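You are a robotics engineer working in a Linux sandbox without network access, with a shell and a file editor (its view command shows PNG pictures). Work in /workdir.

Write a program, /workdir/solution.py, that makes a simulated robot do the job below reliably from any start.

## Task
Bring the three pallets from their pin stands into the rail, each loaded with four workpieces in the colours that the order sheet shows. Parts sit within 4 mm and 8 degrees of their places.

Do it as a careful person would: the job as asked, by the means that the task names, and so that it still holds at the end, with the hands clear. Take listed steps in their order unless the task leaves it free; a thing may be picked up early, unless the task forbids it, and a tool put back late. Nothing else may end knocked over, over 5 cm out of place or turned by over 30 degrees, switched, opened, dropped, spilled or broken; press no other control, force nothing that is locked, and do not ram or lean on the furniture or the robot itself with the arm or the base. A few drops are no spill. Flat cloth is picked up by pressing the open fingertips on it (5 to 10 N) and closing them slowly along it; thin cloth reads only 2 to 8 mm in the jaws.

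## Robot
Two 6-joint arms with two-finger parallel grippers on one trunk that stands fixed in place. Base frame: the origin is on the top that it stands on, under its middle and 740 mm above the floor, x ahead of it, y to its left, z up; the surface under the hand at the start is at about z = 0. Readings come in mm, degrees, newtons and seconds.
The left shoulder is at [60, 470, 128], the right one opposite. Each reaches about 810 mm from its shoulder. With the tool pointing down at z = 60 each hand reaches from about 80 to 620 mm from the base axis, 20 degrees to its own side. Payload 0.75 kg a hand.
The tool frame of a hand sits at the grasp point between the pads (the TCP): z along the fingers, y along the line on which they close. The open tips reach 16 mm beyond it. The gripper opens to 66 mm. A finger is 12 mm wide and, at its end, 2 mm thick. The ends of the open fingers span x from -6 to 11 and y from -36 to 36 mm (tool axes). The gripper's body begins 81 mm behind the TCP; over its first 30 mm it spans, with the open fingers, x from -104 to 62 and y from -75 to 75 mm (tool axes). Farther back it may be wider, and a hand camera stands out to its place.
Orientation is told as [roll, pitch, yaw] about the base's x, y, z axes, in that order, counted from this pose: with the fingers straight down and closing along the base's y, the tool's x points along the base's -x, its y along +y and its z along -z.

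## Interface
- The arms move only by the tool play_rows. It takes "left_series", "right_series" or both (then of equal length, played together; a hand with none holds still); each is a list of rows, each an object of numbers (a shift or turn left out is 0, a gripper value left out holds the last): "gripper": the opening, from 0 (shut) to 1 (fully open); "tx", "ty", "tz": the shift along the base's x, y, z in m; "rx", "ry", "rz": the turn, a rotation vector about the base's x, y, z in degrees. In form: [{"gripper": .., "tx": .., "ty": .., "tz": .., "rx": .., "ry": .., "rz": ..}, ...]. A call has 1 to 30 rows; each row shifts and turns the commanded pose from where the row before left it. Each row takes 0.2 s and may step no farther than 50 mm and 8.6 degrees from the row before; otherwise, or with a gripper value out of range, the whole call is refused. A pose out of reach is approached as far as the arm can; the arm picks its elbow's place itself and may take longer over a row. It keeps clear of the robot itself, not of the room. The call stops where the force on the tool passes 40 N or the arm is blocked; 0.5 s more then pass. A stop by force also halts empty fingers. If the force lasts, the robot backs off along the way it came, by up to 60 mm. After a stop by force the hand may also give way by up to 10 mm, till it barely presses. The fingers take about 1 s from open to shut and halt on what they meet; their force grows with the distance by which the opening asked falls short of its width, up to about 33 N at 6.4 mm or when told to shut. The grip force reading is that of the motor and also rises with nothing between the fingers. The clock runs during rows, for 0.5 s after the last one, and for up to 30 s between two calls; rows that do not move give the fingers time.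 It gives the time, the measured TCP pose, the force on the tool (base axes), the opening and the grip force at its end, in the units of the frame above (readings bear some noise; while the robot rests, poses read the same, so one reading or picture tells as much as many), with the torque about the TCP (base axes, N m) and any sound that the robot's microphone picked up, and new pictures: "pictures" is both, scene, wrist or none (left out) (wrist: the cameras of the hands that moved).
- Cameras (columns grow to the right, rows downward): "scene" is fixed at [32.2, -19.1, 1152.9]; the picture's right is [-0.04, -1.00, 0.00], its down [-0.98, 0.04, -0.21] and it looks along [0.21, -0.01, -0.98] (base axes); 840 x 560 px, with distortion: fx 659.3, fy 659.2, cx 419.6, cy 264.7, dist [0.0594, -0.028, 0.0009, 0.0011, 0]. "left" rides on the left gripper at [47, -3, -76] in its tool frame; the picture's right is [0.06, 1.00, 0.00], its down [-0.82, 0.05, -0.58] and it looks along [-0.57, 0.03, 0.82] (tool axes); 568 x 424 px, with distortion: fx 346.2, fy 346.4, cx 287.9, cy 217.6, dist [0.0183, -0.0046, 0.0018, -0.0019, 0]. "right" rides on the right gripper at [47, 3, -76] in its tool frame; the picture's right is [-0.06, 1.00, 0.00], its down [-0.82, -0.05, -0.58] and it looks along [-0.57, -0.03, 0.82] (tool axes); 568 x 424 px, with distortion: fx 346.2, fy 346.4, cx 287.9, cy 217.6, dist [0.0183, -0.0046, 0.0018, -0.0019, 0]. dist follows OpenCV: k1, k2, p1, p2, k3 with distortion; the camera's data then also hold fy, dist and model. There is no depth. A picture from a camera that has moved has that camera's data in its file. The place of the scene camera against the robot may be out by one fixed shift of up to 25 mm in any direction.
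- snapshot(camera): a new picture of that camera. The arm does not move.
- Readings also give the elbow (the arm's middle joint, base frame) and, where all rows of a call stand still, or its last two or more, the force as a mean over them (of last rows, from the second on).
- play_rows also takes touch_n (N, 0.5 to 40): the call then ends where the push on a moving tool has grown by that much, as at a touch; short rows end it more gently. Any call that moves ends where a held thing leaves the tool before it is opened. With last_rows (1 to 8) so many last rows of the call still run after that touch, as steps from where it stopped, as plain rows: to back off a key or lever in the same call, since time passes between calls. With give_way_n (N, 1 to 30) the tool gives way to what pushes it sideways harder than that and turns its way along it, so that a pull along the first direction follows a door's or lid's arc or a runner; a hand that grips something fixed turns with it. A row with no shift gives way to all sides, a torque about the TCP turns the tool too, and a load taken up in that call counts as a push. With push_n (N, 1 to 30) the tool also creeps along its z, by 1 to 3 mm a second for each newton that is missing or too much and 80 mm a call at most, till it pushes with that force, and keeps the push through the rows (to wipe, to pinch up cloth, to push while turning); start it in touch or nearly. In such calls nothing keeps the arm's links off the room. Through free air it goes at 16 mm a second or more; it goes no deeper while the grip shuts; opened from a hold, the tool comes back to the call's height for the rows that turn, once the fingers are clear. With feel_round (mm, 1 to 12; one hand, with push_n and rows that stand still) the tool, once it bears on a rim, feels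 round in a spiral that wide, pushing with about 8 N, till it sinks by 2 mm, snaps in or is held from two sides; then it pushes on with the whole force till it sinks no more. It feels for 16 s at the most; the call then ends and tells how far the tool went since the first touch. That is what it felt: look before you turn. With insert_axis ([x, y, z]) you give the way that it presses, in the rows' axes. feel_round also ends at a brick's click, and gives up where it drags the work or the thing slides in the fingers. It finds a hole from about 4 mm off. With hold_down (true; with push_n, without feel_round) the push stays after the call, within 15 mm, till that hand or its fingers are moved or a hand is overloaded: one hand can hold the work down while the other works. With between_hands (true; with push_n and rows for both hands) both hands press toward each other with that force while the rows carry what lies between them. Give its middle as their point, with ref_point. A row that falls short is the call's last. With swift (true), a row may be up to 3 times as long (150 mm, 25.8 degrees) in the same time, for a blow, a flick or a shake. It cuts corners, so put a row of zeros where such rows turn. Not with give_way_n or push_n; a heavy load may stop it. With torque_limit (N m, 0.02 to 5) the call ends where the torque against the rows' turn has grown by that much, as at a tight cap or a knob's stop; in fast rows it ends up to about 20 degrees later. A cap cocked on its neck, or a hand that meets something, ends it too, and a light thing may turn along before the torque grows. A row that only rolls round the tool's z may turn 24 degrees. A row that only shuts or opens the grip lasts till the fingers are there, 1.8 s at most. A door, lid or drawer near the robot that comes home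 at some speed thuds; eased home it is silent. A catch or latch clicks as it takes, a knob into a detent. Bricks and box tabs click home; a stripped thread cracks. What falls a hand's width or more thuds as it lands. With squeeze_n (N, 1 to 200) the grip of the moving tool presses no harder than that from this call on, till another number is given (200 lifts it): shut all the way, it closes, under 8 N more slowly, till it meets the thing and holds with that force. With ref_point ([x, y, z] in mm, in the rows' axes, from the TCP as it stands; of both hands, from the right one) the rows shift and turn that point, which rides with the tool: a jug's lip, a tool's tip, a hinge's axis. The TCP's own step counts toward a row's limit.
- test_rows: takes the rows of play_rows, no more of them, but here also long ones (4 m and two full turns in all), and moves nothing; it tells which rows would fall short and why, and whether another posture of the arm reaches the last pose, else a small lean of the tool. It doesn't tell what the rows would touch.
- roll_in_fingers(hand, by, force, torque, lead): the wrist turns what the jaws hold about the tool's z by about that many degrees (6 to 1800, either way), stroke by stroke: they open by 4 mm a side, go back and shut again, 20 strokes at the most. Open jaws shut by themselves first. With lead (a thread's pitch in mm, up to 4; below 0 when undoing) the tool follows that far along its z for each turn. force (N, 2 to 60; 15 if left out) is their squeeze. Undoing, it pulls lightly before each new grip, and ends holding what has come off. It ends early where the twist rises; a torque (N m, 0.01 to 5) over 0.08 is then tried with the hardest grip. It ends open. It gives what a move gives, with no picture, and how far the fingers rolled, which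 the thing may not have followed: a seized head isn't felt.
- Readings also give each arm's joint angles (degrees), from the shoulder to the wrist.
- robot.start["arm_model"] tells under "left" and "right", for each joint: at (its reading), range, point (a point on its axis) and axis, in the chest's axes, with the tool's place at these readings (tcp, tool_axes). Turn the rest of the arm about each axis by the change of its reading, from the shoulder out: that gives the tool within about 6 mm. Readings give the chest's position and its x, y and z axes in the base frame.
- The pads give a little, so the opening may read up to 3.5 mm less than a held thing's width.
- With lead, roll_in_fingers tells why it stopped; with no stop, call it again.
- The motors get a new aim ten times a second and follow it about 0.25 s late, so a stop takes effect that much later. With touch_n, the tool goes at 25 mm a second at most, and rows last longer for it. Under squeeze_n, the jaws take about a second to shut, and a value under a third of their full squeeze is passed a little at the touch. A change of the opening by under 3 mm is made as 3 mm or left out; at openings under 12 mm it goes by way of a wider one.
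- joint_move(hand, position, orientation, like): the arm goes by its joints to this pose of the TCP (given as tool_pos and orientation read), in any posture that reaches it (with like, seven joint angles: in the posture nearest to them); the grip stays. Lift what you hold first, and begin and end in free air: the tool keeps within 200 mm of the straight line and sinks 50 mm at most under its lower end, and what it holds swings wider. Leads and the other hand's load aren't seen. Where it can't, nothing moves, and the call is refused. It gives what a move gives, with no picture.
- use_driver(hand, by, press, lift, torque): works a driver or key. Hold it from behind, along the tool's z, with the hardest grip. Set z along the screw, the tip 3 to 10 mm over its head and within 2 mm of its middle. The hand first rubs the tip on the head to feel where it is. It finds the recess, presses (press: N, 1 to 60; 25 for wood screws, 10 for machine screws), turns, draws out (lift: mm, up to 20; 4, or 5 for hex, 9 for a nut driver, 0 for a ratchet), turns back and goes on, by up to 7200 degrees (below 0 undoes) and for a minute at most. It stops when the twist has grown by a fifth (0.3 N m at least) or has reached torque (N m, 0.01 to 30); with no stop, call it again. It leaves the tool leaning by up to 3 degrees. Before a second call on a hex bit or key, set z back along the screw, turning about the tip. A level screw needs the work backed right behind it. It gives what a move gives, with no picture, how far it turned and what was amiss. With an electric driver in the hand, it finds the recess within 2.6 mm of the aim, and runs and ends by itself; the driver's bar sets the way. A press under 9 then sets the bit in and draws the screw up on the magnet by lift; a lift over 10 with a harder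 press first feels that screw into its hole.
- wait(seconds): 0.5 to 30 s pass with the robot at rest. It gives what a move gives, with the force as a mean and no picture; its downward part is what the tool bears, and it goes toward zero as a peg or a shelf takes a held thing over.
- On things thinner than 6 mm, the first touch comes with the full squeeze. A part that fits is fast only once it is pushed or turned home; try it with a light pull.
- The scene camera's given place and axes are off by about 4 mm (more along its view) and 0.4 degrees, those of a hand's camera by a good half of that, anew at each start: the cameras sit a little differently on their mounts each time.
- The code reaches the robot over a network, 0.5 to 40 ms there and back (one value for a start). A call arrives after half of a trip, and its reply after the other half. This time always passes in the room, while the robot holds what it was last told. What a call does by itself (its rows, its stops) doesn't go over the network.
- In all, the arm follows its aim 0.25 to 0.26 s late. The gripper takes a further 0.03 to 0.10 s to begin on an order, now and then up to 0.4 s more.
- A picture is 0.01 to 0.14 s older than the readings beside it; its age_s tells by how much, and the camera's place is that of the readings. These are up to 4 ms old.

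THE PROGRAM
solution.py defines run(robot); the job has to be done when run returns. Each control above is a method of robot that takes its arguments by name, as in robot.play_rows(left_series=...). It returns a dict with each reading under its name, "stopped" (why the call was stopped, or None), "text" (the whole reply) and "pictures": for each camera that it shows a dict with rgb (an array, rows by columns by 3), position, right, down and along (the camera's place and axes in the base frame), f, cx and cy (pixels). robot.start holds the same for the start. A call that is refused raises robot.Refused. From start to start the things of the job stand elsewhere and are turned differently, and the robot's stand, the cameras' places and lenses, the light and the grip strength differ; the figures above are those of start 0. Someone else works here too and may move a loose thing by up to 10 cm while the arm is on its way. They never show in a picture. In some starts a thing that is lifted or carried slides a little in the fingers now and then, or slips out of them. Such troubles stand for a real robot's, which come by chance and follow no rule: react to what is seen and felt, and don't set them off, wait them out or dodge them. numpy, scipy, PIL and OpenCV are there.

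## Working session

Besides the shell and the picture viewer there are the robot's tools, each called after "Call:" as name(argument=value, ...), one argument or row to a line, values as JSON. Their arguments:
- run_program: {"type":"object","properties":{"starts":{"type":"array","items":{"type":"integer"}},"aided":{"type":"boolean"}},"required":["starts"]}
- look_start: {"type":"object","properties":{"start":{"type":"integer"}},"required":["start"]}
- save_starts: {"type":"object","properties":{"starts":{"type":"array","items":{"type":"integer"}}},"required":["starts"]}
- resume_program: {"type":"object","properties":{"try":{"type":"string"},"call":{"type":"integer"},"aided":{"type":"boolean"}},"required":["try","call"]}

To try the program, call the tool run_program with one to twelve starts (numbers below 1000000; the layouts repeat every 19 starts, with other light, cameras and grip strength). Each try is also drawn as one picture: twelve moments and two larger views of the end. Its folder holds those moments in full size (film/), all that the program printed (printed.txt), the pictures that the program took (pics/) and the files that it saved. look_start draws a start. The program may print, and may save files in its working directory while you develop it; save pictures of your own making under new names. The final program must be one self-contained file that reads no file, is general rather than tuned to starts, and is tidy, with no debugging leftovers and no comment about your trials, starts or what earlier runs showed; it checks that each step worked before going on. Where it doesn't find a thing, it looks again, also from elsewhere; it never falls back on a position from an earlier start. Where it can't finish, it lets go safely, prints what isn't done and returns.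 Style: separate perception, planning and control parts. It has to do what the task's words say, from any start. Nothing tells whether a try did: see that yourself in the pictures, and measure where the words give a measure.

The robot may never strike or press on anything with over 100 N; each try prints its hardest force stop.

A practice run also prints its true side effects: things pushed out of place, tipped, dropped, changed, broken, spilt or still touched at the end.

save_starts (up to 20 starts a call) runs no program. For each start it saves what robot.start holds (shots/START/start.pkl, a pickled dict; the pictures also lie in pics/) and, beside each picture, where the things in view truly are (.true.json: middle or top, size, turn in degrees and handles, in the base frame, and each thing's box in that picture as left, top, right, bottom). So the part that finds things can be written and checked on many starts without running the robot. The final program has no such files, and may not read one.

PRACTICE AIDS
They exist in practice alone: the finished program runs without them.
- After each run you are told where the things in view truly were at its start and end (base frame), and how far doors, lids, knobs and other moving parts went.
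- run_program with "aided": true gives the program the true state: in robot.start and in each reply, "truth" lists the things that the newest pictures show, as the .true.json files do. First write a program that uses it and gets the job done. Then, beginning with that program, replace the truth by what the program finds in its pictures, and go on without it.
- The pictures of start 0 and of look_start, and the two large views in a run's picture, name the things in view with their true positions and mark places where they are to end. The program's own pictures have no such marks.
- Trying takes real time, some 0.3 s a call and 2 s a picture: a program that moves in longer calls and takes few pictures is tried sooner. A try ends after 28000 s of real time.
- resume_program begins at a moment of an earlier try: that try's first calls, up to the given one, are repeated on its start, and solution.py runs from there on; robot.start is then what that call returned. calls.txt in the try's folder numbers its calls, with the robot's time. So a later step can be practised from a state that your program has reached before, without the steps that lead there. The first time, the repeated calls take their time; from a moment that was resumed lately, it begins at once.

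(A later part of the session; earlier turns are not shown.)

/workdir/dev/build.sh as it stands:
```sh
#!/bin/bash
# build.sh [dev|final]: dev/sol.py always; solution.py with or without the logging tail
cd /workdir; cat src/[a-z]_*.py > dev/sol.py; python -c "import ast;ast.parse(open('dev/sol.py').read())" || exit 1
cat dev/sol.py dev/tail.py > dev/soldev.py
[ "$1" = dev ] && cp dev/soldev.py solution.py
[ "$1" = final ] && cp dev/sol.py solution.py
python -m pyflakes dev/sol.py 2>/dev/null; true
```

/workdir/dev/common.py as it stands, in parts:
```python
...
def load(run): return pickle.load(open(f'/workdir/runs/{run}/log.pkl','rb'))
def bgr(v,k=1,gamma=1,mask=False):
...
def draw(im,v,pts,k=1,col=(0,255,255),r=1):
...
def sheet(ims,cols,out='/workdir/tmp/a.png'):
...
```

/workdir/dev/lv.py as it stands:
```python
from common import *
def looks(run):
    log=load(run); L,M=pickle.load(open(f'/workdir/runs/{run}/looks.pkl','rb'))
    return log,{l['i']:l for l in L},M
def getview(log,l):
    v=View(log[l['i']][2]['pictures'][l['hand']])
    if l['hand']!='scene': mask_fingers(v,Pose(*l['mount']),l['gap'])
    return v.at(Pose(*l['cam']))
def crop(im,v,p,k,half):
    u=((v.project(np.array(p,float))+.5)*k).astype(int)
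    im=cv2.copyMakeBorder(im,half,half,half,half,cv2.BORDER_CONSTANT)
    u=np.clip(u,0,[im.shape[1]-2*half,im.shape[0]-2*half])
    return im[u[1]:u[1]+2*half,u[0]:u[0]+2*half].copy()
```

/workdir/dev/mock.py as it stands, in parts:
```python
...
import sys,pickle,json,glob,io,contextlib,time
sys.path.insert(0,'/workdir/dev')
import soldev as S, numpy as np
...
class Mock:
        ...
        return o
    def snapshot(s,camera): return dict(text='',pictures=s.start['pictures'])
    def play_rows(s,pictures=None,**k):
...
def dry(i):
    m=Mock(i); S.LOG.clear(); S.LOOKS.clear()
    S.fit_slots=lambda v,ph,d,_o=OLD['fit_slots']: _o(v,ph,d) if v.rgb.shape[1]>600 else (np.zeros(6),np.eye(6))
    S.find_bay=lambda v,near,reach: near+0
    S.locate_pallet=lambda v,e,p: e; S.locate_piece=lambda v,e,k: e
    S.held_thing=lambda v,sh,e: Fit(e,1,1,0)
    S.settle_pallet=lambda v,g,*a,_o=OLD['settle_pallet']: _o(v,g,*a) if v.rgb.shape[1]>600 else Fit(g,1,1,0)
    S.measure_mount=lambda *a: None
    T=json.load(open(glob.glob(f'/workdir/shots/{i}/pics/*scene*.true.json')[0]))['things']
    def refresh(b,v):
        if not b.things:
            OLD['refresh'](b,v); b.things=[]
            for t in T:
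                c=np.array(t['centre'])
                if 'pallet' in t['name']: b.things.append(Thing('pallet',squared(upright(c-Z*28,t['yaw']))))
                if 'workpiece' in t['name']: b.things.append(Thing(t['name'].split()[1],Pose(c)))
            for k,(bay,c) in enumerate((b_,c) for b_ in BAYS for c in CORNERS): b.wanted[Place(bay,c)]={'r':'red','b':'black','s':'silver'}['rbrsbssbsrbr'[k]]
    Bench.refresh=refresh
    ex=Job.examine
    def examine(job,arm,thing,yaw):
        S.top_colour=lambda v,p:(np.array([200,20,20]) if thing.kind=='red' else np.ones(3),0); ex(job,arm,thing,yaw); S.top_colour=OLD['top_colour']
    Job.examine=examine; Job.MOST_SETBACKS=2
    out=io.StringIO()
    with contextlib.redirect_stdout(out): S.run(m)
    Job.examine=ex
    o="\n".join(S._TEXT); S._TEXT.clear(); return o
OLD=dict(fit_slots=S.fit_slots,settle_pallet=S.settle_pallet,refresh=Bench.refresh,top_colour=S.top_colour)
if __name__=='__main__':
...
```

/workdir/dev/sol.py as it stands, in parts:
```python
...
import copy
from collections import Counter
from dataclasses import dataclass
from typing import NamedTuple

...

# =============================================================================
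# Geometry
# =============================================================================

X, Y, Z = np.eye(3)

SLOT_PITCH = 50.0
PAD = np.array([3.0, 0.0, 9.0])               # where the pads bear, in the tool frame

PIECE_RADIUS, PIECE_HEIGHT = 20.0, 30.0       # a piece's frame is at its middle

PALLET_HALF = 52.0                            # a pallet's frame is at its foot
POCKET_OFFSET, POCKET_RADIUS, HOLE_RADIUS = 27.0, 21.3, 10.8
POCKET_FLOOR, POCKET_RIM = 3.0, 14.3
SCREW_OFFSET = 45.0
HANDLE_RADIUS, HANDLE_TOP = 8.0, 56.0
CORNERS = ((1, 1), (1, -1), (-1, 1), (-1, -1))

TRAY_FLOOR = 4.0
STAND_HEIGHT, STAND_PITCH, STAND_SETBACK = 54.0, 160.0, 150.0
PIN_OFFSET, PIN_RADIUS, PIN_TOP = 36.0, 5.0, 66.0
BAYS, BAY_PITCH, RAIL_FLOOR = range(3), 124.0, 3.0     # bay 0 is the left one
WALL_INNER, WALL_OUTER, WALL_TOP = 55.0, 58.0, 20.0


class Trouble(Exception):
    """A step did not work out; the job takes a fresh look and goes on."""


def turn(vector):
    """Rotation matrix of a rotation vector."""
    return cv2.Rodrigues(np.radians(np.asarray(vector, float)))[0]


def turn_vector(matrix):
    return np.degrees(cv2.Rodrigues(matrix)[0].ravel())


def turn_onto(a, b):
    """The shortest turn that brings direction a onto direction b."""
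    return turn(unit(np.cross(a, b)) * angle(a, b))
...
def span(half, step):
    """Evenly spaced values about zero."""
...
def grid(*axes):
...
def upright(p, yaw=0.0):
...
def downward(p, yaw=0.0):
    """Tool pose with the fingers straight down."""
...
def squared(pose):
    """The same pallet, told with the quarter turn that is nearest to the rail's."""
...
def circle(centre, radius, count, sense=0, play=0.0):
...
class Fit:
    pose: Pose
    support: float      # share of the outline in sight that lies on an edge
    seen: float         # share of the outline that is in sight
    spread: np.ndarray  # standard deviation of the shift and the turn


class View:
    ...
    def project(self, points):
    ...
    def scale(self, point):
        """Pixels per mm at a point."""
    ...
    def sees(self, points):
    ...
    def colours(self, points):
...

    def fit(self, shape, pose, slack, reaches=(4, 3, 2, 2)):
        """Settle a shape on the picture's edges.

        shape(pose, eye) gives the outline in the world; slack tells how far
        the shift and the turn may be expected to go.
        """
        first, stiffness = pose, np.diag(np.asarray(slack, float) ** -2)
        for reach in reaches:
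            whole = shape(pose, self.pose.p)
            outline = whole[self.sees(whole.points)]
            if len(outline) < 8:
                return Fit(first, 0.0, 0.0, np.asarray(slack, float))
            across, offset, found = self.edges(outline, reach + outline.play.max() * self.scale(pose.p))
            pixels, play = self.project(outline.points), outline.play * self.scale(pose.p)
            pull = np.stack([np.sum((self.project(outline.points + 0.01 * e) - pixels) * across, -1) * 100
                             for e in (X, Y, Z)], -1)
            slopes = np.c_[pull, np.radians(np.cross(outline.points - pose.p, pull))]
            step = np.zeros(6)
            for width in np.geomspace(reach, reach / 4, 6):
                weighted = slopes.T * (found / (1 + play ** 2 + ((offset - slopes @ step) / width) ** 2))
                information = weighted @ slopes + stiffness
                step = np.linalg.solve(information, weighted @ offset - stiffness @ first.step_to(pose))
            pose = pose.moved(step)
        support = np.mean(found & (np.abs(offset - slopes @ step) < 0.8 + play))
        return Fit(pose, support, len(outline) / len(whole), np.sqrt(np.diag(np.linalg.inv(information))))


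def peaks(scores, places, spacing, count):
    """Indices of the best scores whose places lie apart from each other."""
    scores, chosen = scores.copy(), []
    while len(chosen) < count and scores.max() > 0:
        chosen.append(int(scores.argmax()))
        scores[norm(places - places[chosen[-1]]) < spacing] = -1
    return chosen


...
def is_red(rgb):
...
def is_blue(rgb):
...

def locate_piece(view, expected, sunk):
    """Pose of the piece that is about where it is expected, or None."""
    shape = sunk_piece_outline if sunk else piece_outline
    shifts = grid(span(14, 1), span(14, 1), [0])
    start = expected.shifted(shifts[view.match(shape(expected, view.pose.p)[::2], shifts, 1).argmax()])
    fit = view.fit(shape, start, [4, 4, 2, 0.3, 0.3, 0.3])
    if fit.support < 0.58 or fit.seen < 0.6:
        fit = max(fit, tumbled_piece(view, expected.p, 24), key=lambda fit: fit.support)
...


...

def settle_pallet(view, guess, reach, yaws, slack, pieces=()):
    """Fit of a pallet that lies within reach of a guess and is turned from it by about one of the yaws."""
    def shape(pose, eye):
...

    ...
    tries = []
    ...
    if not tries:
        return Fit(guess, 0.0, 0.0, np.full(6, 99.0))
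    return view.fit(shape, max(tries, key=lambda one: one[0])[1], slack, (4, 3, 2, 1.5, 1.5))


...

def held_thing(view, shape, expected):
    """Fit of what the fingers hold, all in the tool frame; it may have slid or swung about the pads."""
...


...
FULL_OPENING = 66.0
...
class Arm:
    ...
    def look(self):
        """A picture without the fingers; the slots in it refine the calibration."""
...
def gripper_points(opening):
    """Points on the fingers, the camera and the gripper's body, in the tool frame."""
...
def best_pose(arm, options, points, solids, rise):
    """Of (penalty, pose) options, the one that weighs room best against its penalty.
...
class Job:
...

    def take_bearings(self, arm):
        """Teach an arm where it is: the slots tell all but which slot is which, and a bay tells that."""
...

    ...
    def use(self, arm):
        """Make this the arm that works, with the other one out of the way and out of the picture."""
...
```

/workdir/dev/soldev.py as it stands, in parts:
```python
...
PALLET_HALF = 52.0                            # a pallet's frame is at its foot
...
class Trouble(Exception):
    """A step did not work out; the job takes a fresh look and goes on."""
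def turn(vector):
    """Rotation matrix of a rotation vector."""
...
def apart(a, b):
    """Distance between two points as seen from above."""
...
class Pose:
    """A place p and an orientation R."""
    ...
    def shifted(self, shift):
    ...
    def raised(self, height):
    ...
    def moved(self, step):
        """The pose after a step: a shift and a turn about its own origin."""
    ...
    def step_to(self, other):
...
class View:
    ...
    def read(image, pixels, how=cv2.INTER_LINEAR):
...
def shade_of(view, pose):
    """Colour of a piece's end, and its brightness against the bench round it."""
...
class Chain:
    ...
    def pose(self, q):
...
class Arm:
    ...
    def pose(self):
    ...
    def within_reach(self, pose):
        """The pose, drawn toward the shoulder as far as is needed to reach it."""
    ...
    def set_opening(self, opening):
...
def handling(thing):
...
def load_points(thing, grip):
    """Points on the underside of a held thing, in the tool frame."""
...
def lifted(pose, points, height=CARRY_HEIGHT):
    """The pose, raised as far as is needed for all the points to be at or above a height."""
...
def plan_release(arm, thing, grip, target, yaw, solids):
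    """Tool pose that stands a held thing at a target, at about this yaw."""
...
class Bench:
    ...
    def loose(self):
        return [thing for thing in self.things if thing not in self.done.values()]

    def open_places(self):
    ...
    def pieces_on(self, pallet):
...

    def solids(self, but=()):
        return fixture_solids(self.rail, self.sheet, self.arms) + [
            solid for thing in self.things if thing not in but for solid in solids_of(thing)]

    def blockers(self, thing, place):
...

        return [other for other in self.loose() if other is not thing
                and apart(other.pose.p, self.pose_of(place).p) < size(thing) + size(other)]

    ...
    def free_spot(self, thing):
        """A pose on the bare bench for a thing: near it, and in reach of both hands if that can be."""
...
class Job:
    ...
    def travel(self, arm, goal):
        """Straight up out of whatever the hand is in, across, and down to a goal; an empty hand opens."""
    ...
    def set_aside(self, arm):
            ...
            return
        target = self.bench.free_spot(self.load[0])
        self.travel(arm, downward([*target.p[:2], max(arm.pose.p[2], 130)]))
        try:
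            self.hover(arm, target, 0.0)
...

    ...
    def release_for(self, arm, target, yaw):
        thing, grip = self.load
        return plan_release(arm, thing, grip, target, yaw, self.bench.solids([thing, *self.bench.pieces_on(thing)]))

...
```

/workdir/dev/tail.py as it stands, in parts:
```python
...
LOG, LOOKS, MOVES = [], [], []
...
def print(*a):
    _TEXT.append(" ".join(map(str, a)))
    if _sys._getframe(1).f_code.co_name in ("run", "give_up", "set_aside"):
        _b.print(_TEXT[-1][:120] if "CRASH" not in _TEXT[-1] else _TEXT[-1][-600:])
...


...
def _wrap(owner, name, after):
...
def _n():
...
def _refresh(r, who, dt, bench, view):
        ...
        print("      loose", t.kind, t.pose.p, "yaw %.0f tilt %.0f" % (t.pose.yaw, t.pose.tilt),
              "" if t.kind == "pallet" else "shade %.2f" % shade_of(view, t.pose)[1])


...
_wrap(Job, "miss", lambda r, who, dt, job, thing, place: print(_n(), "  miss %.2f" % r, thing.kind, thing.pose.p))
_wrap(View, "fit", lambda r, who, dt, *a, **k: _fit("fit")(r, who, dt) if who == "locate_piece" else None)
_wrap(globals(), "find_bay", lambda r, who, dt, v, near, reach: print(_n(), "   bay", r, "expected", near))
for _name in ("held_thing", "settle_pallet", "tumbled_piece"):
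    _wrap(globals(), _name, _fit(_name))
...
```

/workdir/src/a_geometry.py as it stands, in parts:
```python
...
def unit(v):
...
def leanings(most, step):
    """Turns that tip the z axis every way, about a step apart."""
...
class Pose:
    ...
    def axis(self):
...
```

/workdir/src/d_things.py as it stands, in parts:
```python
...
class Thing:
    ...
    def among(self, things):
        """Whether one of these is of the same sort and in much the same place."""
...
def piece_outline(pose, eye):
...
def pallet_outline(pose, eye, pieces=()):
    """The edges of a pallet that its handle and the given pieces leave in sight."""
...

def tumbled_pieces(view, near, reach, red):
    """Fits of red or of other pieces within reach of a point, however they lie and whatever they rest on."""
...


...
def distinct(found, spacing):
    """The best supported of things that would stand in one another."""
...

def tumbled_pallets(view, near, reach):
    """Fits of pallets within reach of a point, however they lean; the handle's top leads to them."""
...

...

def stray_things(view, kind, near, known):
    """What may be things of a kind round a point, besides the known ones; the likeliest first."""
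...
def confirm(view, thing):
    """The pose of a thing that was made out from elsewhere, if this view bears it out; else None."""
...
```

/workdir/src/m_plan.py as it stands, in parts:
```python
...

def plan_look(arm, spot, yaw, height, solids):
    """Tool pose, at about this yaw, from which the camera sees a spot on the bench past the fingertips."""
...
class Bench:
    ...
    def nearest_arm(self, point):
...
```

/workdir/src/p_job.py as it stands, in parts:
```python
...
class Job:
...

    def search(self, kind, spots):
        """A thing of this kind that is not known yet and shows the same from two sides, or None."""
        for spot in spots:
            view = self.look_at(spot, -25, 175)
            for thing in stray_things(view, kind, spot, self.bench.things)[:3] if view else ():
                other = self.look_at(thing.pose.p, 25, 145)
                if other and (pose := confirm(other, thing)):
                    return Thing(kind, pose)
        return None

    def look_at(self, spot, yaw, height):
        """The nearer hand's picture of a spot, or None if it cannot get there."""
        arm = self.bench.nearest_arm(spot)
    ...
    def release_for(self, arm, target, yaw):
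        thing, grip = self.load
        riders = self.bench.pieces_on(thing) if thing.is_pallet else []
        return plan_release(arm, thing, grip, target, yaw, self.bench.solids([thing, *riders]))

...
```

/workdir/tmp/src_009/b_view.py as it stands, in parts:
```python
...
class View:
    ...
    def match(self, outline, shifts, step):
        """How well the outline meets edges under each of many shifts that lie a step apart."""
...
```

```bash
cd /workdir; cat > dev/ed.py <<'E'
def sub(path, old, new, count=1):
    path='/workdir/'+path; s=open(path).read(); assert s.count(old)>=1,(path,old[:70]); open(path,'w').write(s.replace(old,new,count))
def between(path, start, end, new):
    path='/workdir/'+path; s=open(path).read(); i=s.index(start); j=s.index(end,i) if end else len(s); open(path,'w').write(s[:i]+new+s[j:])
A,B,C,D,E_,G,H,M,P=('src/'+n+'.py' for n in 'a_geometry b_view c_bench d_things e_survey g_model h_arm m_plan p_job'.split())
E
cd dev; python - <<'E'
from ed import *
sub(M,'''        return [thing for thing in self.things
                if not thing.is_pallet and apart(thing.pose.p, pallet.pose.p) < PALLET_HALF]''','''        return [thing for thing in self.things
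                if pallet.is_pallet and not thing.is_pallet and apart(thing.pose.p, pallet.pose.p) < PALLET_HALF]''')
sub(M,'''    def solids(self, but=()):
        return''','''    def solids(self, but=()):
        return''')
sub(M,"for other in self.loose() if other is not thing\n","for other in self.loose() if other not in (thing, *self.pieces_on(thing))\n")
sub(P,'''        riders = self.bench.pieces_on(thing) if thing.is_pallet else []
        return plan_release(arm, thing, grip, target, yaw, self.bench.solids([thing, *riders]))''','''        return plan_release(arm, thing, grip, target, yaw, self.bench.solids([thing, *self.bench.pieces_on(thing)]))''')
sub(P,'''        target = self.bench.free_spot(self.load[0])
        try:''','''        target = self.bench.free_spot(self.load[0])
        self.travel(arm, arm.within_reach(Pose([*target.p[:2], max(arm.pose.p[2], 130)], arm.pose.R)))
        try:''')
T='dev/tail.py'
sub(T,"shade_of(view, t.pose)[1]","shade_of(view, t.pose)")
sub(T,'for _name in ("held_thing", "settle_pallet", "tumbled_piece"):','''_wrap(globals(), "stray_things", lambda r, who, dt, v, kind, near, known: print(_n(), "  STRAY", kind, near, "cpu %.1f" % dt, *[f"{t.pose.p} tilt {t.pose.tilt:.0f};" for t in r[:4]]))
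_wrap(globals(), "confirm", lambda r, who, dt, v, t: print(_n(), "  CONFIRM", r and r.p, r and "tilt %.0f" % r.tilt))
_wrap(globals(), "colour_of", lambda r, who, dt, v, pose: who == "examine" and print(_n(), "   colour", r, "%.2f" % shade_of(v, pose)))
_wrap(Job, "lower", lambda r, who, dt, *a: r or print(_n(), "BLOCKED"))
_wrap(Arm, "keeps_off_itself", lambda r, who, dt, arm, pose: r or print(_n(), "   self-near", pose.p, "yaw %.0f tilt %.0f" % (pose.yaw, pose.tilt)))
for _name in ("held_thing", "settle_pallet"):''')
sub(T,'if who == "locate_piece" else None','if who in ("locate_piece", "confirm") else None')
sub(T,'("run", "give_up", "set_aside")','("run", "finish", "set_aside")')
K='dev/mock.py'
sub(K,"    def snapshot(s,camera)","    def test_rows(s,**k): return dict(text='',stopped=None)\n    def snapshot(s,camera)")
sub(K,"S.top_colour=lambda v,p:(np.array([200,20,20]) if thing.kind=='red' else np.ones(3),0); ex(job,arm,thing,yaw); S.top_colour=OLD['top_colour']","S.colour_of=lambda v,p:thing.kind; ex(job,arm,thing,yaw); S.colour_of=OLD['colour_of']")
sub(K,"top_colour=S.top_colour","colour_of=S.colour_of")
sub(K,"Job.MOST_SETBACKS=2","Job.MOST_PASSES=2")
E
cat > faults.py <<'E'


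# ------------------------------ development only: drop things on purpose, to practise finding them again
_hover, _FAULT = Job.hover, dict(n=Counter(), rng=None)


def _faulty_hover(job, arm, target, yaw):
    if _sys._getframe(1).f_code.co_name != "put":
        return _hover(job, arm, target, yaw)
    thing, grip = job.load
    rng = _FAULT["rng"] = _FAULT["rng"] or np.random.default_rng(int(job.robot.start["pictures"]["scene"]["rgb"].sum()))
    _FAULT["n"][thing.is_pallet] += 1
    how = ({1: "near", 3: "way"} if thing.is_pallet else {2: "near", 4: "way", 6: "lean", 9: "near", 12: "way"}).get(_FAULT["n"][thing.is_pallet])
    if how is None:
        return _hover(job, arm, target, yaw)
    tool = lifted(job.release_for(arm, target, yaw), load_points(thing, grip))
    if how == "near":
        tool = tool.shifted(turn(Z * rng.uniform(0, 360)) @ X * rng.uniform(7, 22) - Z * rng.uniform(0, 25) * (not thing.is_pallet))
    else:
        here = lifted(arm.pose, load_points(thing, grip))
        tool = here.moved(here.step_to(tool) * rng.uniform(0.15, 0.85))
    if how == "lean":
        tool = (Pose(job.bench.free_spot(thing).p, tool.R).raised(95) @ Pose([0, 0, 0], turn(-Y * 62)))
    job.travel(arm, arm.within_reach(tool))
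    print(_n(), "FAULT", how, thing, arm.pose @ grip.p)
    arm.set_opening(handling(thing).opening)
    arm.set_opening(0)
    LOG.append(("note", {}, job.robot._r.snapshot(camera="scene")))
    for _t in LOG[-1][2].get("truth", []):
        if _t.get("tilt") or apart(np.array(_t["centre"]), arm.pose.p) < 45:
            print("      true", _t["name"], _t["centre"], "yaw", _t.get("yaw"), "tilt", _t.get("tilt"))
    raise Trouble("dropped on purpose")


Job.hover = _faulty_hover
E
sed -i 's|^\[ "$1" = final \]|[ "$1" = faults ] \&\& cat dev/soldev.py dev/faults.py > solution.py\n[ "$1" = final ]|' build.sh; ./build.sh; time python mock.py "[0,1,8,13,14,17]"
```

```text
0 ['All three pallets are in the rail, loaded as the sheet shows.', 'real 21 cpu 21 calls 330 looks 61'] 16 [328 t549]    
1 ['All three pallets are in the rail, loaded as the sheet shows.', 'real 23 cpu 44 calls 340 looks 61'] 16 [338 t553]    
8 ['All three pallets are in the rail, loaded as the sheet shows.', 'real 22 cpu 66 calls 334 looks 61'] 16 [332 t561]    
13 ['All three pallets are in the rail, loaded as the sheet shows.', 'real 20 cpu 86 calls 334 looks 61'] 16 [332 t555]    
14 ['All three pallets are in the rail, loaded as the sheet shows.', 'real 20 cpu 106 calls 337 looks 61'] 16 [335 t555]    
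17 ['All three pallets are in the rail, loaded as the sheet shows.', 'real 19 cpu 126 calls 334 looks 61'] 16 [332 t567]    
real	2m6.299s
user	2m4.419s
sys	0m1.374s
```

```bash
cd /workdir/dev; grep -n "locate_pallet\|not where" ../runs/009_start1/dev.txt | tail -8 | cut -c1-130; cat > t33.py <<'E'
from lv import *
import re
run='009_start1'; log,L,M=looks(run); ims=[]
ids=[int(re.match(r'\[(\d+)',l)[1]) for l in open(f'/workdir/runs/{run}/dev.txt') if 'locate_pallet' in l][-2:]
found=None
for i in ids:
    v=getview(log,L[i]); t=time.time(); fits=distinct(tumbled_pallets(v,np.array([210,82,0.]),95),15)
    print(i,'cpu %.1f'%(time.time()-t),[(f.pose.p,round(f.pose.tilt),round(f.support,2),round(f.seen,2)) for f in fits[:3]])
    im=bgr(v); draw(im,v,pallet_outline(fits[0].pose,v.pose.p).points); ims.append(im)
    if found: c=confirm(v,found); print('confirm',c and (c.p,c.tilt))
    found=Thing('pallet',fits[0].pose)
for run,i in (('009_start2',7),('009_start2',9)):
    log,L,M=looks(run); v=getview(log,L[i]); near=v.pose.p+v.pose.axis*(v.pose.p[2]/-v.pose.axis[2])*.95
    im=bgr(v)
    for red in (False,True):
        t=time.time(); fits=distinct(tumbled_pieces(v,near,95,red),15)
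        print(i,red,'cpu %.1f'%(time.time()-t),[(f.pose.p.round(),round(f.pose.tilt),round(float(f.support),2)) for f in fits[:6]])
        for f in fits[:5]: draw(im,v,piece_outline(f.pose,v.pose.p).points)
    ims.append(im)
sheet(ims,2)
E
python t33.py
```

```text
88:[53 t102]    settle_pallet locate_pallet [ 211.2  206.2    5.7] yaw 0.0 tilt 1.3 sup 0.34 seen 1.00 cpu 0.1
92:[55 t105]    settle_pallet locate_pallet [ 212.8  206.2   10.3] yaw -0.0 tilt 7.5 sup 0.82 seen 1.00 cpu 0.1
114:[73 t134]    settle_pallet locate_pallet [ 210.8  206.3    6.5] yaw 0.2 tilt 0.4 sup 0.35 seen 1.00 cpu 0.1
118:[75 t136]    settle_pallet locate_pallet [ 212.9  206.3   10.4] yaw -0.0 tilt 7.5 sup 0.81 seen 1.00 cpu 0.1
175:[104 t200]    settle_pallet locate_pallet [357.4 -77.8  55.0] yaw -0.0 tilt 0.1 sup 0.77 seen 1.00 cpu 0.1
198:[123 t229]    settle_pallet locate_pallet [207.9 -43.3   3.2] yaw 0.0 tilt 0.1 sup 0.78 seen 1.00 cpu 0.1
209:[128 t245]    settle_pallet locate_pallet [ 357.2   83.1   53.2] yaw 0.0 tilt 0.0 sup 0.78 seen 1.00 cpu 0.1
233:[149 t276]    settle_pallet locate_pallet [ 208.1   83.6    3.3] yaw -0.0 tilt 0.1 sup 0.78 seen 1.00 cpu 0.1
128 cpu 0.0 []Traceback (most recent call last):
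  File "/workdir/dev/t33.py", line 9, in <module>
    im=bgr(v); draw(im,v,pallet_outline(fits[0].pose,v.pose.p).points); ims.append(im)
                                        ~~~~^^^
IndexError: list index out of range
```

View /workdir/tmp/a.png

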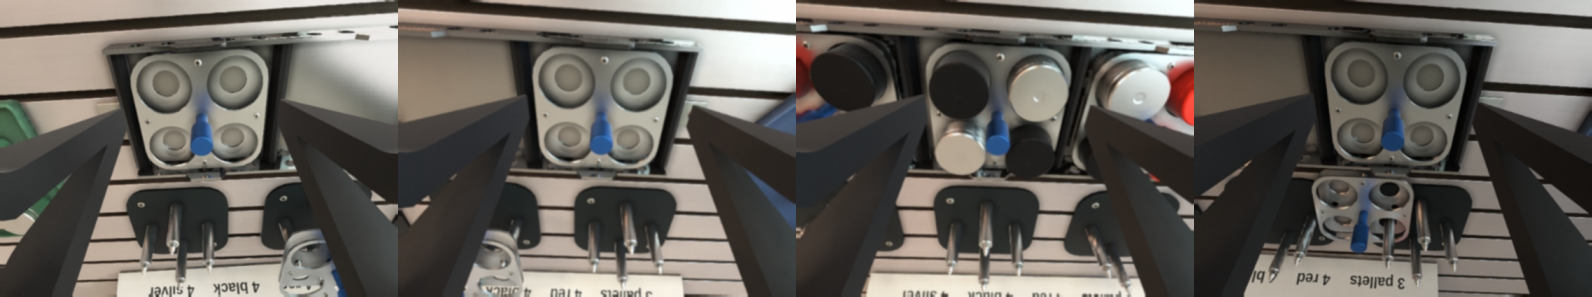

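```bash
cd /workdir/dev; sed -i 's/^found=None/found=None; ids=[53,55]/; s/np.array(\[210,82,0.\])/np.array([210,206,0.])/' t33.py; python t33.py
```

```text
53 cpu 7.8 [(array([ 212.55,  206.06,   10.10]), 8, np.float64(0.81), 1.0)]
55 cpu 7.8 [(array([ 212.77,  206.22,   10.43]), 8, np.float64(0.83), 1.0), (array([ 196.65,  212.08,   32.14]), 13, np.float64(0.29), 1.0)]
confirm (array([ 212.76,  206.24,   10.44]), np.float64(7.666687713924452))
7 False cpu 2.5 [(array([302.00, -61.00,  31.00]), 57, 0.76), (array([ 286.00, -174.00,   54.00]), 57, 0.75), (array([359.00, -66.00,  31.00]), 55, 0.75), (array([344.00,  -4.00,  18.00]), 59, 0.74), (array([ 380.00, -102.00,   78.00]), 81, 0.73), (array([ 216.00, -152.00,   44.00]), 84, 0.7)]
7 True cpu 0.0 []
9 False cpu 2.4 [(array([ 254.00, -340.00,   17.00]), 3, 0.88), (array([ 257.00, -409.00,   19.00]), 4, 0.85), (array([ 254.00, -273.00,   15.00]), 24, 0.82), (array([ 377.00, -335.00,   39.00]), 44, 0.8), (array([ 371.00, -263.00,   40.00]), 59, 0.8), (array([ 388.00, -276.00,   22.00]), 51, 0.75)]
9 True cpu 0.0 []
```

View /workdir/tmp/a.png

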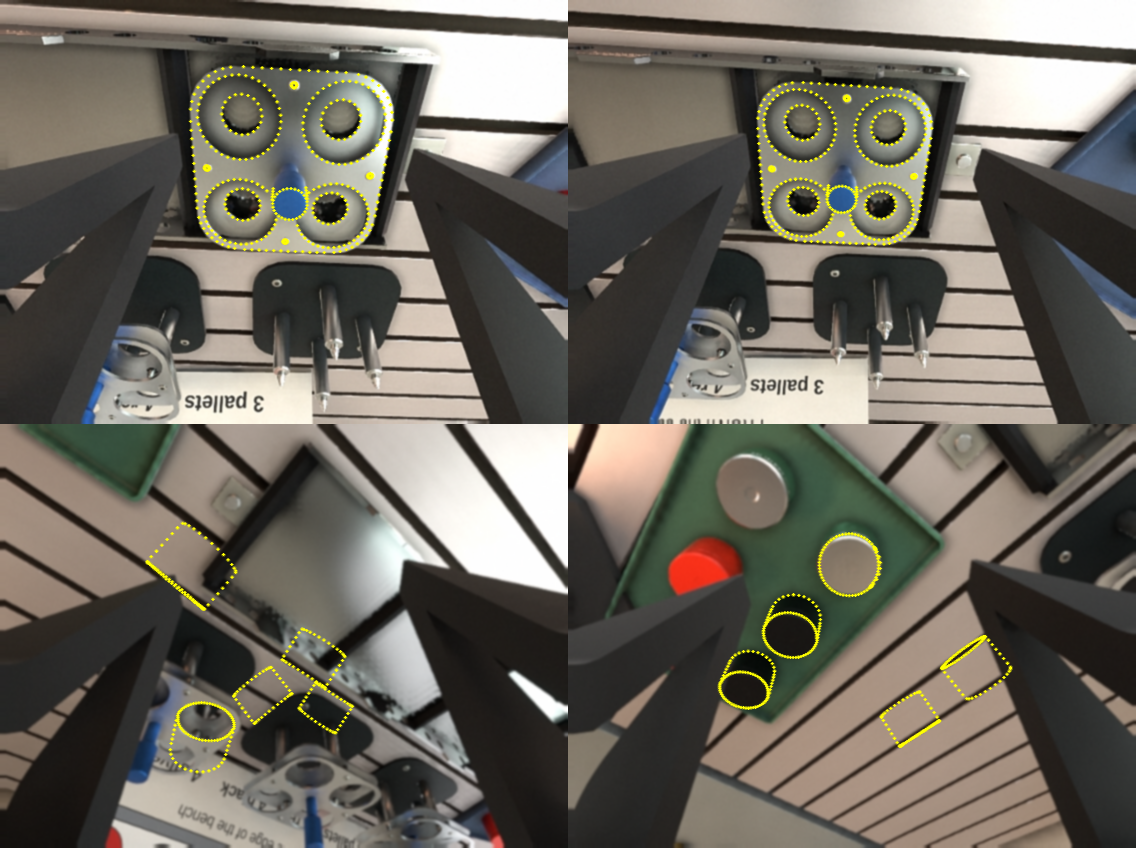

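```bash
cd /workdir/dev; python - <<'E'
from ed import *
between(B,"    def fit(self, shape, pose, slack","def peaks(",'''    def compare(self, shape, pose, reach):
        """A shape against the picture: the share of it in sight and, for each point of that, its edge."""
        whole = shape(pose, self.pose.p)
        outline = whole[self.sees(whole.points)]
        if len(outline) < 8:
            return 0.0, None
        pixels, play = self.project(outline.points), outline.play * self.scale(pose.p)
        across, offset, found = self.edges(outline, reach + play.max())
        pull = np.stack([np.sum((self.project(outline.points + 0.01 * e) - pixels) * across, -1) * 100
                         for e in (X, Y, Z)], -1)
        slopes = np.c_[pull, np.radians(np.cross(outline.points - pose.p, pull))]
        return len(outline) / len(whole), (slopes, offset, found, play)

    def fit(self, shape, pose, slack, reaches=(4, 3, 2, 2)):
        return fit_shape([self], shape, pose, slack, reaches)


def fit_shape(views, shape, pose, slack, reaches):
    """Settle a shape on the edges in these pictures, looking for them within so many pixels in turn.

    shape(pose, eye) gives the outline in the world; slack tells how far the
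    shift and the turn may be expected to go.
    """
    first, stiffness = pose, np.diag(np.asarray(slack, float) ** -2)
    for reach in reaches:
        seen, edges = zip(*(view.compare(shape, pose, reach) for view in views))
        if not any(seen):
            return Fit(first, 0.0, 0.0)
        slopes, offset, found, play = map(np.concatenate, zip(*filter(None, edges)))
        step = np.zeros(6)
        for width in np.geomspace(reach, reach / 4, 6):
            weighted = slopes.T * (found / (1 + play ** 2 + ((offset - slopes @ step) / width) ** 2))
            step = np.linalg.solve(weighted @ slopes + stiffness, weighted @ offset - stiffness @ first.step_to(pose))
        pose = pose.moved(step)
    return Fit(pose, np.mean(found & (np.abs(offset - slopes @ step) < 0.8 + play)), np.mean(seen))


''')
sub(B,"    spread: np.ndarray  # standard deviation of the shift and the turn\n","")
sub(B,"support: float      # share","support: float      # share")
sub(D,"Fit(guess, 0.0, 0.0, np.full(6, 99.0))","Fit(guess, 0.0, 0.0)")
between(D,"def tumbled_pieces(","def locate_piece(","")
between(D,"def tumbled_pallets(","def settle_pallet(","")
between(D,"def stray_things(","def held_thing(","")
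open('/workdir/src/f_stray.py','w').write('''# =============================================================================
# Perception: things that have fallen, from several pictures of one spot
# =============================================================================

SEARCH_REACH = 95.0


def piece_guesses(views, spot, red):
    """Rough poses at which a red piece, or one that is not red, might lie about a spot."""
    step = 3.0
    middles = np.r_[spot[:2], 0] + grid(span(SEARCH_REACH, step), span(SEARCH_REACH, step), np.arange(15, 55, 5))
    alike = sum(view.sees(middles) & (is_red(view.colours(middles)) == red) for view in views)
    middles = middles[(alike > 1) & (alike == sum(view.sees(middles) for view in views))]
    if not len(middles):
        return []
    tries = []
    for R in leanings(90, 18):
        pose = Pose(middles.mean(0), R)
        scores = np.sort([view.match(piece_outline(pose, view.pose.p)[::4], middles - pose.p, step)
                          for view in views], axis=0)[-2:].sum(0)
        tries += [(scores[i], Pose(middles[i], R)) for i in peaks(scores, middles, 25, 8)]
    scores, poses = np.array([score for score, _ in tries]), [pose for _, pose in tries]
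    return [poses[i] for i in peaks(scores, np.array([[*pose.p, *30 * pose.axis] for pose in poses]), 14, 80)]


def pallet_guesses(views, spot):
    """Rough poses at which a pallet might lie about a spot; the top of its handle leads to them."""
    reach = SEARCH_REACH + 20
    tops = np.r_[spot[:2], 0] + grid(span(reach, 2), span(reach, 2), np.arange(44, 130, 3))
    tops = tops[sum(view.sees(tops) & is_blue(view.colours(tops)) for view in views) > 1]
    if not len(tops):
        return []
    scores = sum(view.match(circle(tops.mean(0), HANDLE_RADIUS, 16), tops - tops.mean(0), 2) for view in views)
    shifts, poses = grid(span(3, 3), span(3, 3), span(6, 3)), []
    for top in tops[peaks(scores, tops, 40, 4)]:
        view = max(views, key=lambda view: view.sees(circle(top - Z * 40, PALLET_HALF, 20).points).sum())
        tries = []
        for R in (lean @ turn(Z * yaw) for lean in leanings(40, 10) for yaw in range(0, 90, 10)):
            pose = Pose(top - R[:, 2] * HANDLE_TOP, R)
            outline = pallet_outline(pose, view.pose.p)
            matches = view.match(outline[outline.sense == 0][::4], shifts, 3)
            tries.append((matches.max(), pose.shifted(shifts[matches.argmax()])))
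        poses += [pose for _, pose in sorted(tries, key=lambda one: -one[0])[:8]]
    return poses


def agreed_fit(views, shape, guess):
    """Fit to all the pictures, as well supported as it is in the second best of them."""
    pose = fit_shape(views, shape, guess, [8, 8, 8, 12, 12, 12], (8, 6, 4, 3, 3)).pose
    fits = [view.fit(shape, pose, [1, 1, 1, 0.3, 0.3, 0.3], (2, 2)) for view in views]
    return Fit(pose, sorted(fit.support * (fit.seen > 0.6) for fit in fits)[-2], 1.0)


def find_stray(views, kind, spot, known):
    """A thing of this kind about a spot, however it lies, that is none of the known ones; or None."""
    pallet = kind == "pallet"
    shape, guesses = (pallet_outline, pallet_guesses(views, spot)) if pallet else \\
        (piece_outline, piece_guesses(views, spot, kind == "red"))
    fits = [agreed_fit(views, shape, guess) for guess in guesses if not Thing(kind, guess).among(known)]
    for fit in distinct(fits, 15):
        axis = fit.pose.axis * np.sign(fit.pose.axis[2])
        thing = Thing(kind, squared(fit.pose) if pallet else Pose(fit.pose.p, turn_onto(Z, axis if axis[2] < 0.99 else Z)))
        if fit.support > 0.62 and not thing.among(known):
            return thing
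    return None


''')
between(P,"    def search(self, kind, spots):","    def take_bearings",'''    def search(self, kind, spots):
        """A thing of this kind that is not known yet, from pictures of one spot after another; or None."""
        for spot in spots:
            arm, views = self.bench.nearest_arm(spot), []
            for pose in plan_looks(arm, spot, self.bench.solids()):
                self.travel(self.use(arm), pose)
                views.append(arm.look())
            if len(views) > 1 and (thing := find_stray(views, kind, spot, self.bench.things)):
                return thing
        return None

''')
between(M,"def plan_look(arm",'''# =============================================================================
# Planning: what goes''','''def plan_looks(arm, spot, solids):
    """Tool poses from which the camera sees a spot on the bench past the fingertips, from up to three sides."""
    poses = []
    for yaws in ((-50, -70, -30), (0, -15, 15), (50, 70, 30)):
        options = [(0.05 * (abs(yaw - yaws[0]) + abs(back - 75)),
                    upright(spot * [1, 1, 0], yaw) @ downward([-back, 0, 155]))
                   for yaw, back in grid(yaws, [-15, 15, 45, 75, 105, 135])]
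        with suppress(Trouble):
            poses.append(best_pose(arm, options, gripper_points(FULL_OPENING), solids, 0))
    return poses


''')
sub(A,"from collections import Counter\n","from collections import Counter\nfrom contextlib import suppress\n")
T='dev/tail.py'
between(T,'_wrap(globals(), "stray_things"','_wrap(globals(), "colour_of"','''_wrap(globals(), "find_stray", lambda r, who, dt, v, kind, near, known: print(_n(), "  STRAY", kind, near, len(v), "cpu %.1f" % dt, r and f"{r.pose.p} tilt {r.pose.tilt:.0f}"))
_wrap(globals(), "distinct", lambda r, who, dt, *a: who == "find_stray" and print("      cands", *[f"{f.pose.p.round()} t{f.pose.tilt:.0f} s{f.support:.2f};" for f in r[:4]]))
''')
sub(T,'who in ("locate_piece", "confirm")','who == "locate_piece"')
sub('dev/mock.py',"Fit(e,1,1,0)","Fit(e,1,1)"); sub('dev/mock.py',"Fit(g,1,1,0)","Fit(g,1,1)")
E
./build.sh; grep -n "spread" sol.py | head; cat > t33.py <<'E'
from lv import *
run='009_start1'; log,L,M=looks(run)
V=[getview(log,L[i]) for i in (53,55)]
t=time.time(); r=find_stray(V,'pallet',np.array([210,206,0.]),[]); print(r.pose.p,r.pose.tilt,time.time()-t)
for run in ('009_start2','009_start7'):
  log,L,M=looks(run); V=[getview(log,L[i]) for i in (7,9)]
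  for near in ([330,-250,0.],[250,-300,0.]):
    t=time.time(); g=piece_guesses(V,np.array(near),False); t1=time.time(); F=distinct([agreed_fit(V,piece_outline,p) for p in g],15)
    print('cpu %.1f %.1f'%(t1-t,time.time()-t1),[(f.pose.p.round(),round(f.pose.tilt),round(float(f.support),2)) for f in F[:5]])
E
python t33.py
```

```text
980:        spread = self.doubt @ self._slopes(q).T
984:        self.state = self.state + spread @ weight @ step
985:        self.doubt = self.doubt - spread @ weight @ spread.T
1004:        spread = np.einsum("jab,jb->ja", self.doubt, row)
1005:        expected = np.sum(spread * row, -1) + 0.1 ** 2 + ((1 - np.abs(way)) * self.state[:, 1]) ** 2
1006:        gain = spread / expected[:, None]
1009:        self.doubt -= gain[:, :, None] * spread[:, None, :]
[ 212.60  206.17   10.30] 7.581605333819846 6.768592357635498
cpu 1.6 1.6 [(array([ 283.00, -191.00,   53.00]), 65, 0.66), (array([ 333.00, -251.00,   37.00]), 57, 0.66), (array([ 314.00, -244.00,   59.00]), 61, 0.65), (array([ 257.00, -177.00,   10.00]), 83, 0.62), (array([ 237.00, -196.00,   65.00]), 91, 0.58)]
cpu 0.9 1.6 [(array([ 331.00, -256.00,   40.00]), 56, 0.68), (array([ 267.00, -237.00,   19.00]), 80, 0.64), (array([ 300.00, -237.00,   36.00]), 59, 0.6), (array([ 316.00, -244.00,   56.00]), 61, 0.59), (array([ 284.00, -198.00,   52.00]), 64, 0.57)]
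cpu 0.0 0.0 []
cpu 0.0 0.0 []
```

```bash
cd /workdir/dev; python - <<'E'
from ed import *
F='src/f_stray.py'
sub(F,"def piece_guesses(",'''def across_slots(outline, eye):
    """The part of an outline that cannot be mistaken for the bench's slots."""
    rays = outline.points - eye
    return outline[np.abs(np.sum(unit(np.cross(rays, outline.directions)) * unit(np.cross(rays, Y)), -1)) < 0.96]


def piece_guesses(''')
sub(F,'''        scores = np.sort([view.match(piece_outline(pose, view.pose.p)[::4], middles - pose.p, step)
                          for view in views], axis=0)[-2:].sum(0)
''','''        scores = [view.match(across_slots(piece_outline(pose, view.pose.p), view.pose.p)[::3], middles - pose.p, step)
                  for view in views]
        scores = np.sort(scores, axis=0)[-2:].sum(0)
''')
sub(F,'''    fits = [view.fit(shape, pose, [1, 1, 1, 0.3, 0.3, 0.3], (2, 2)) for view in views]
    return Fit(pose, sorted(fit.support * (fit.seen > 0.6) for fit in fits)[-2], 1.0)
''','''    supports = []
    for view in views:
        fit = view.fit(shape, pose, [1, 1, 1, 0.3, 0.3, 0.3], (2, 2))
        sure = view.fit(lambda pose, eye: across_slots(shape(pose, eye), eye), fit.pose, [0.1] * 6, (2,))
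        supports.append(min(fit.support, sure.support) if fit.seen > 0.6 else 0)
    return Fit(pose, sorted(supports)[-2], 1.0)
''')
E
./build.sh; python t33.py; ./build.sh faults
```

```text
[ 212.60  206.17   10.30] 7.5844468929551665 6.568572282791138
cpu 1.9 1.9 [(array([ 265.00, -236.00,   24.00]), 100, 0.57), (array([ 263.00, -171.00,   10.00]), 99, 0.57), (array([ 245.00, -204.00,   42.00]), 79, 0.51), (array([ 280.00, -196.00,   52.00]), 74, 0.43), (array([ 251.00, -230.00,   47.00]), 88, 0.43)]
cpu 1.0 1.8 [(array([ 268.00, -237.00,   17.00]), 100, 0.62), (array([ 244.00, -204.00,   53.00]), 80, 0.48), (array([ 268.00, -210.00,   11.00]), 78, 0.44), (array([ 220.00, -203.00,   32.00]), 74, 0.42), (array([ 281.00, -196.00,   50.00]), 74, 0.39)]
cpu 0.0 0.0 []
cpu 0.0 0.0 []
```

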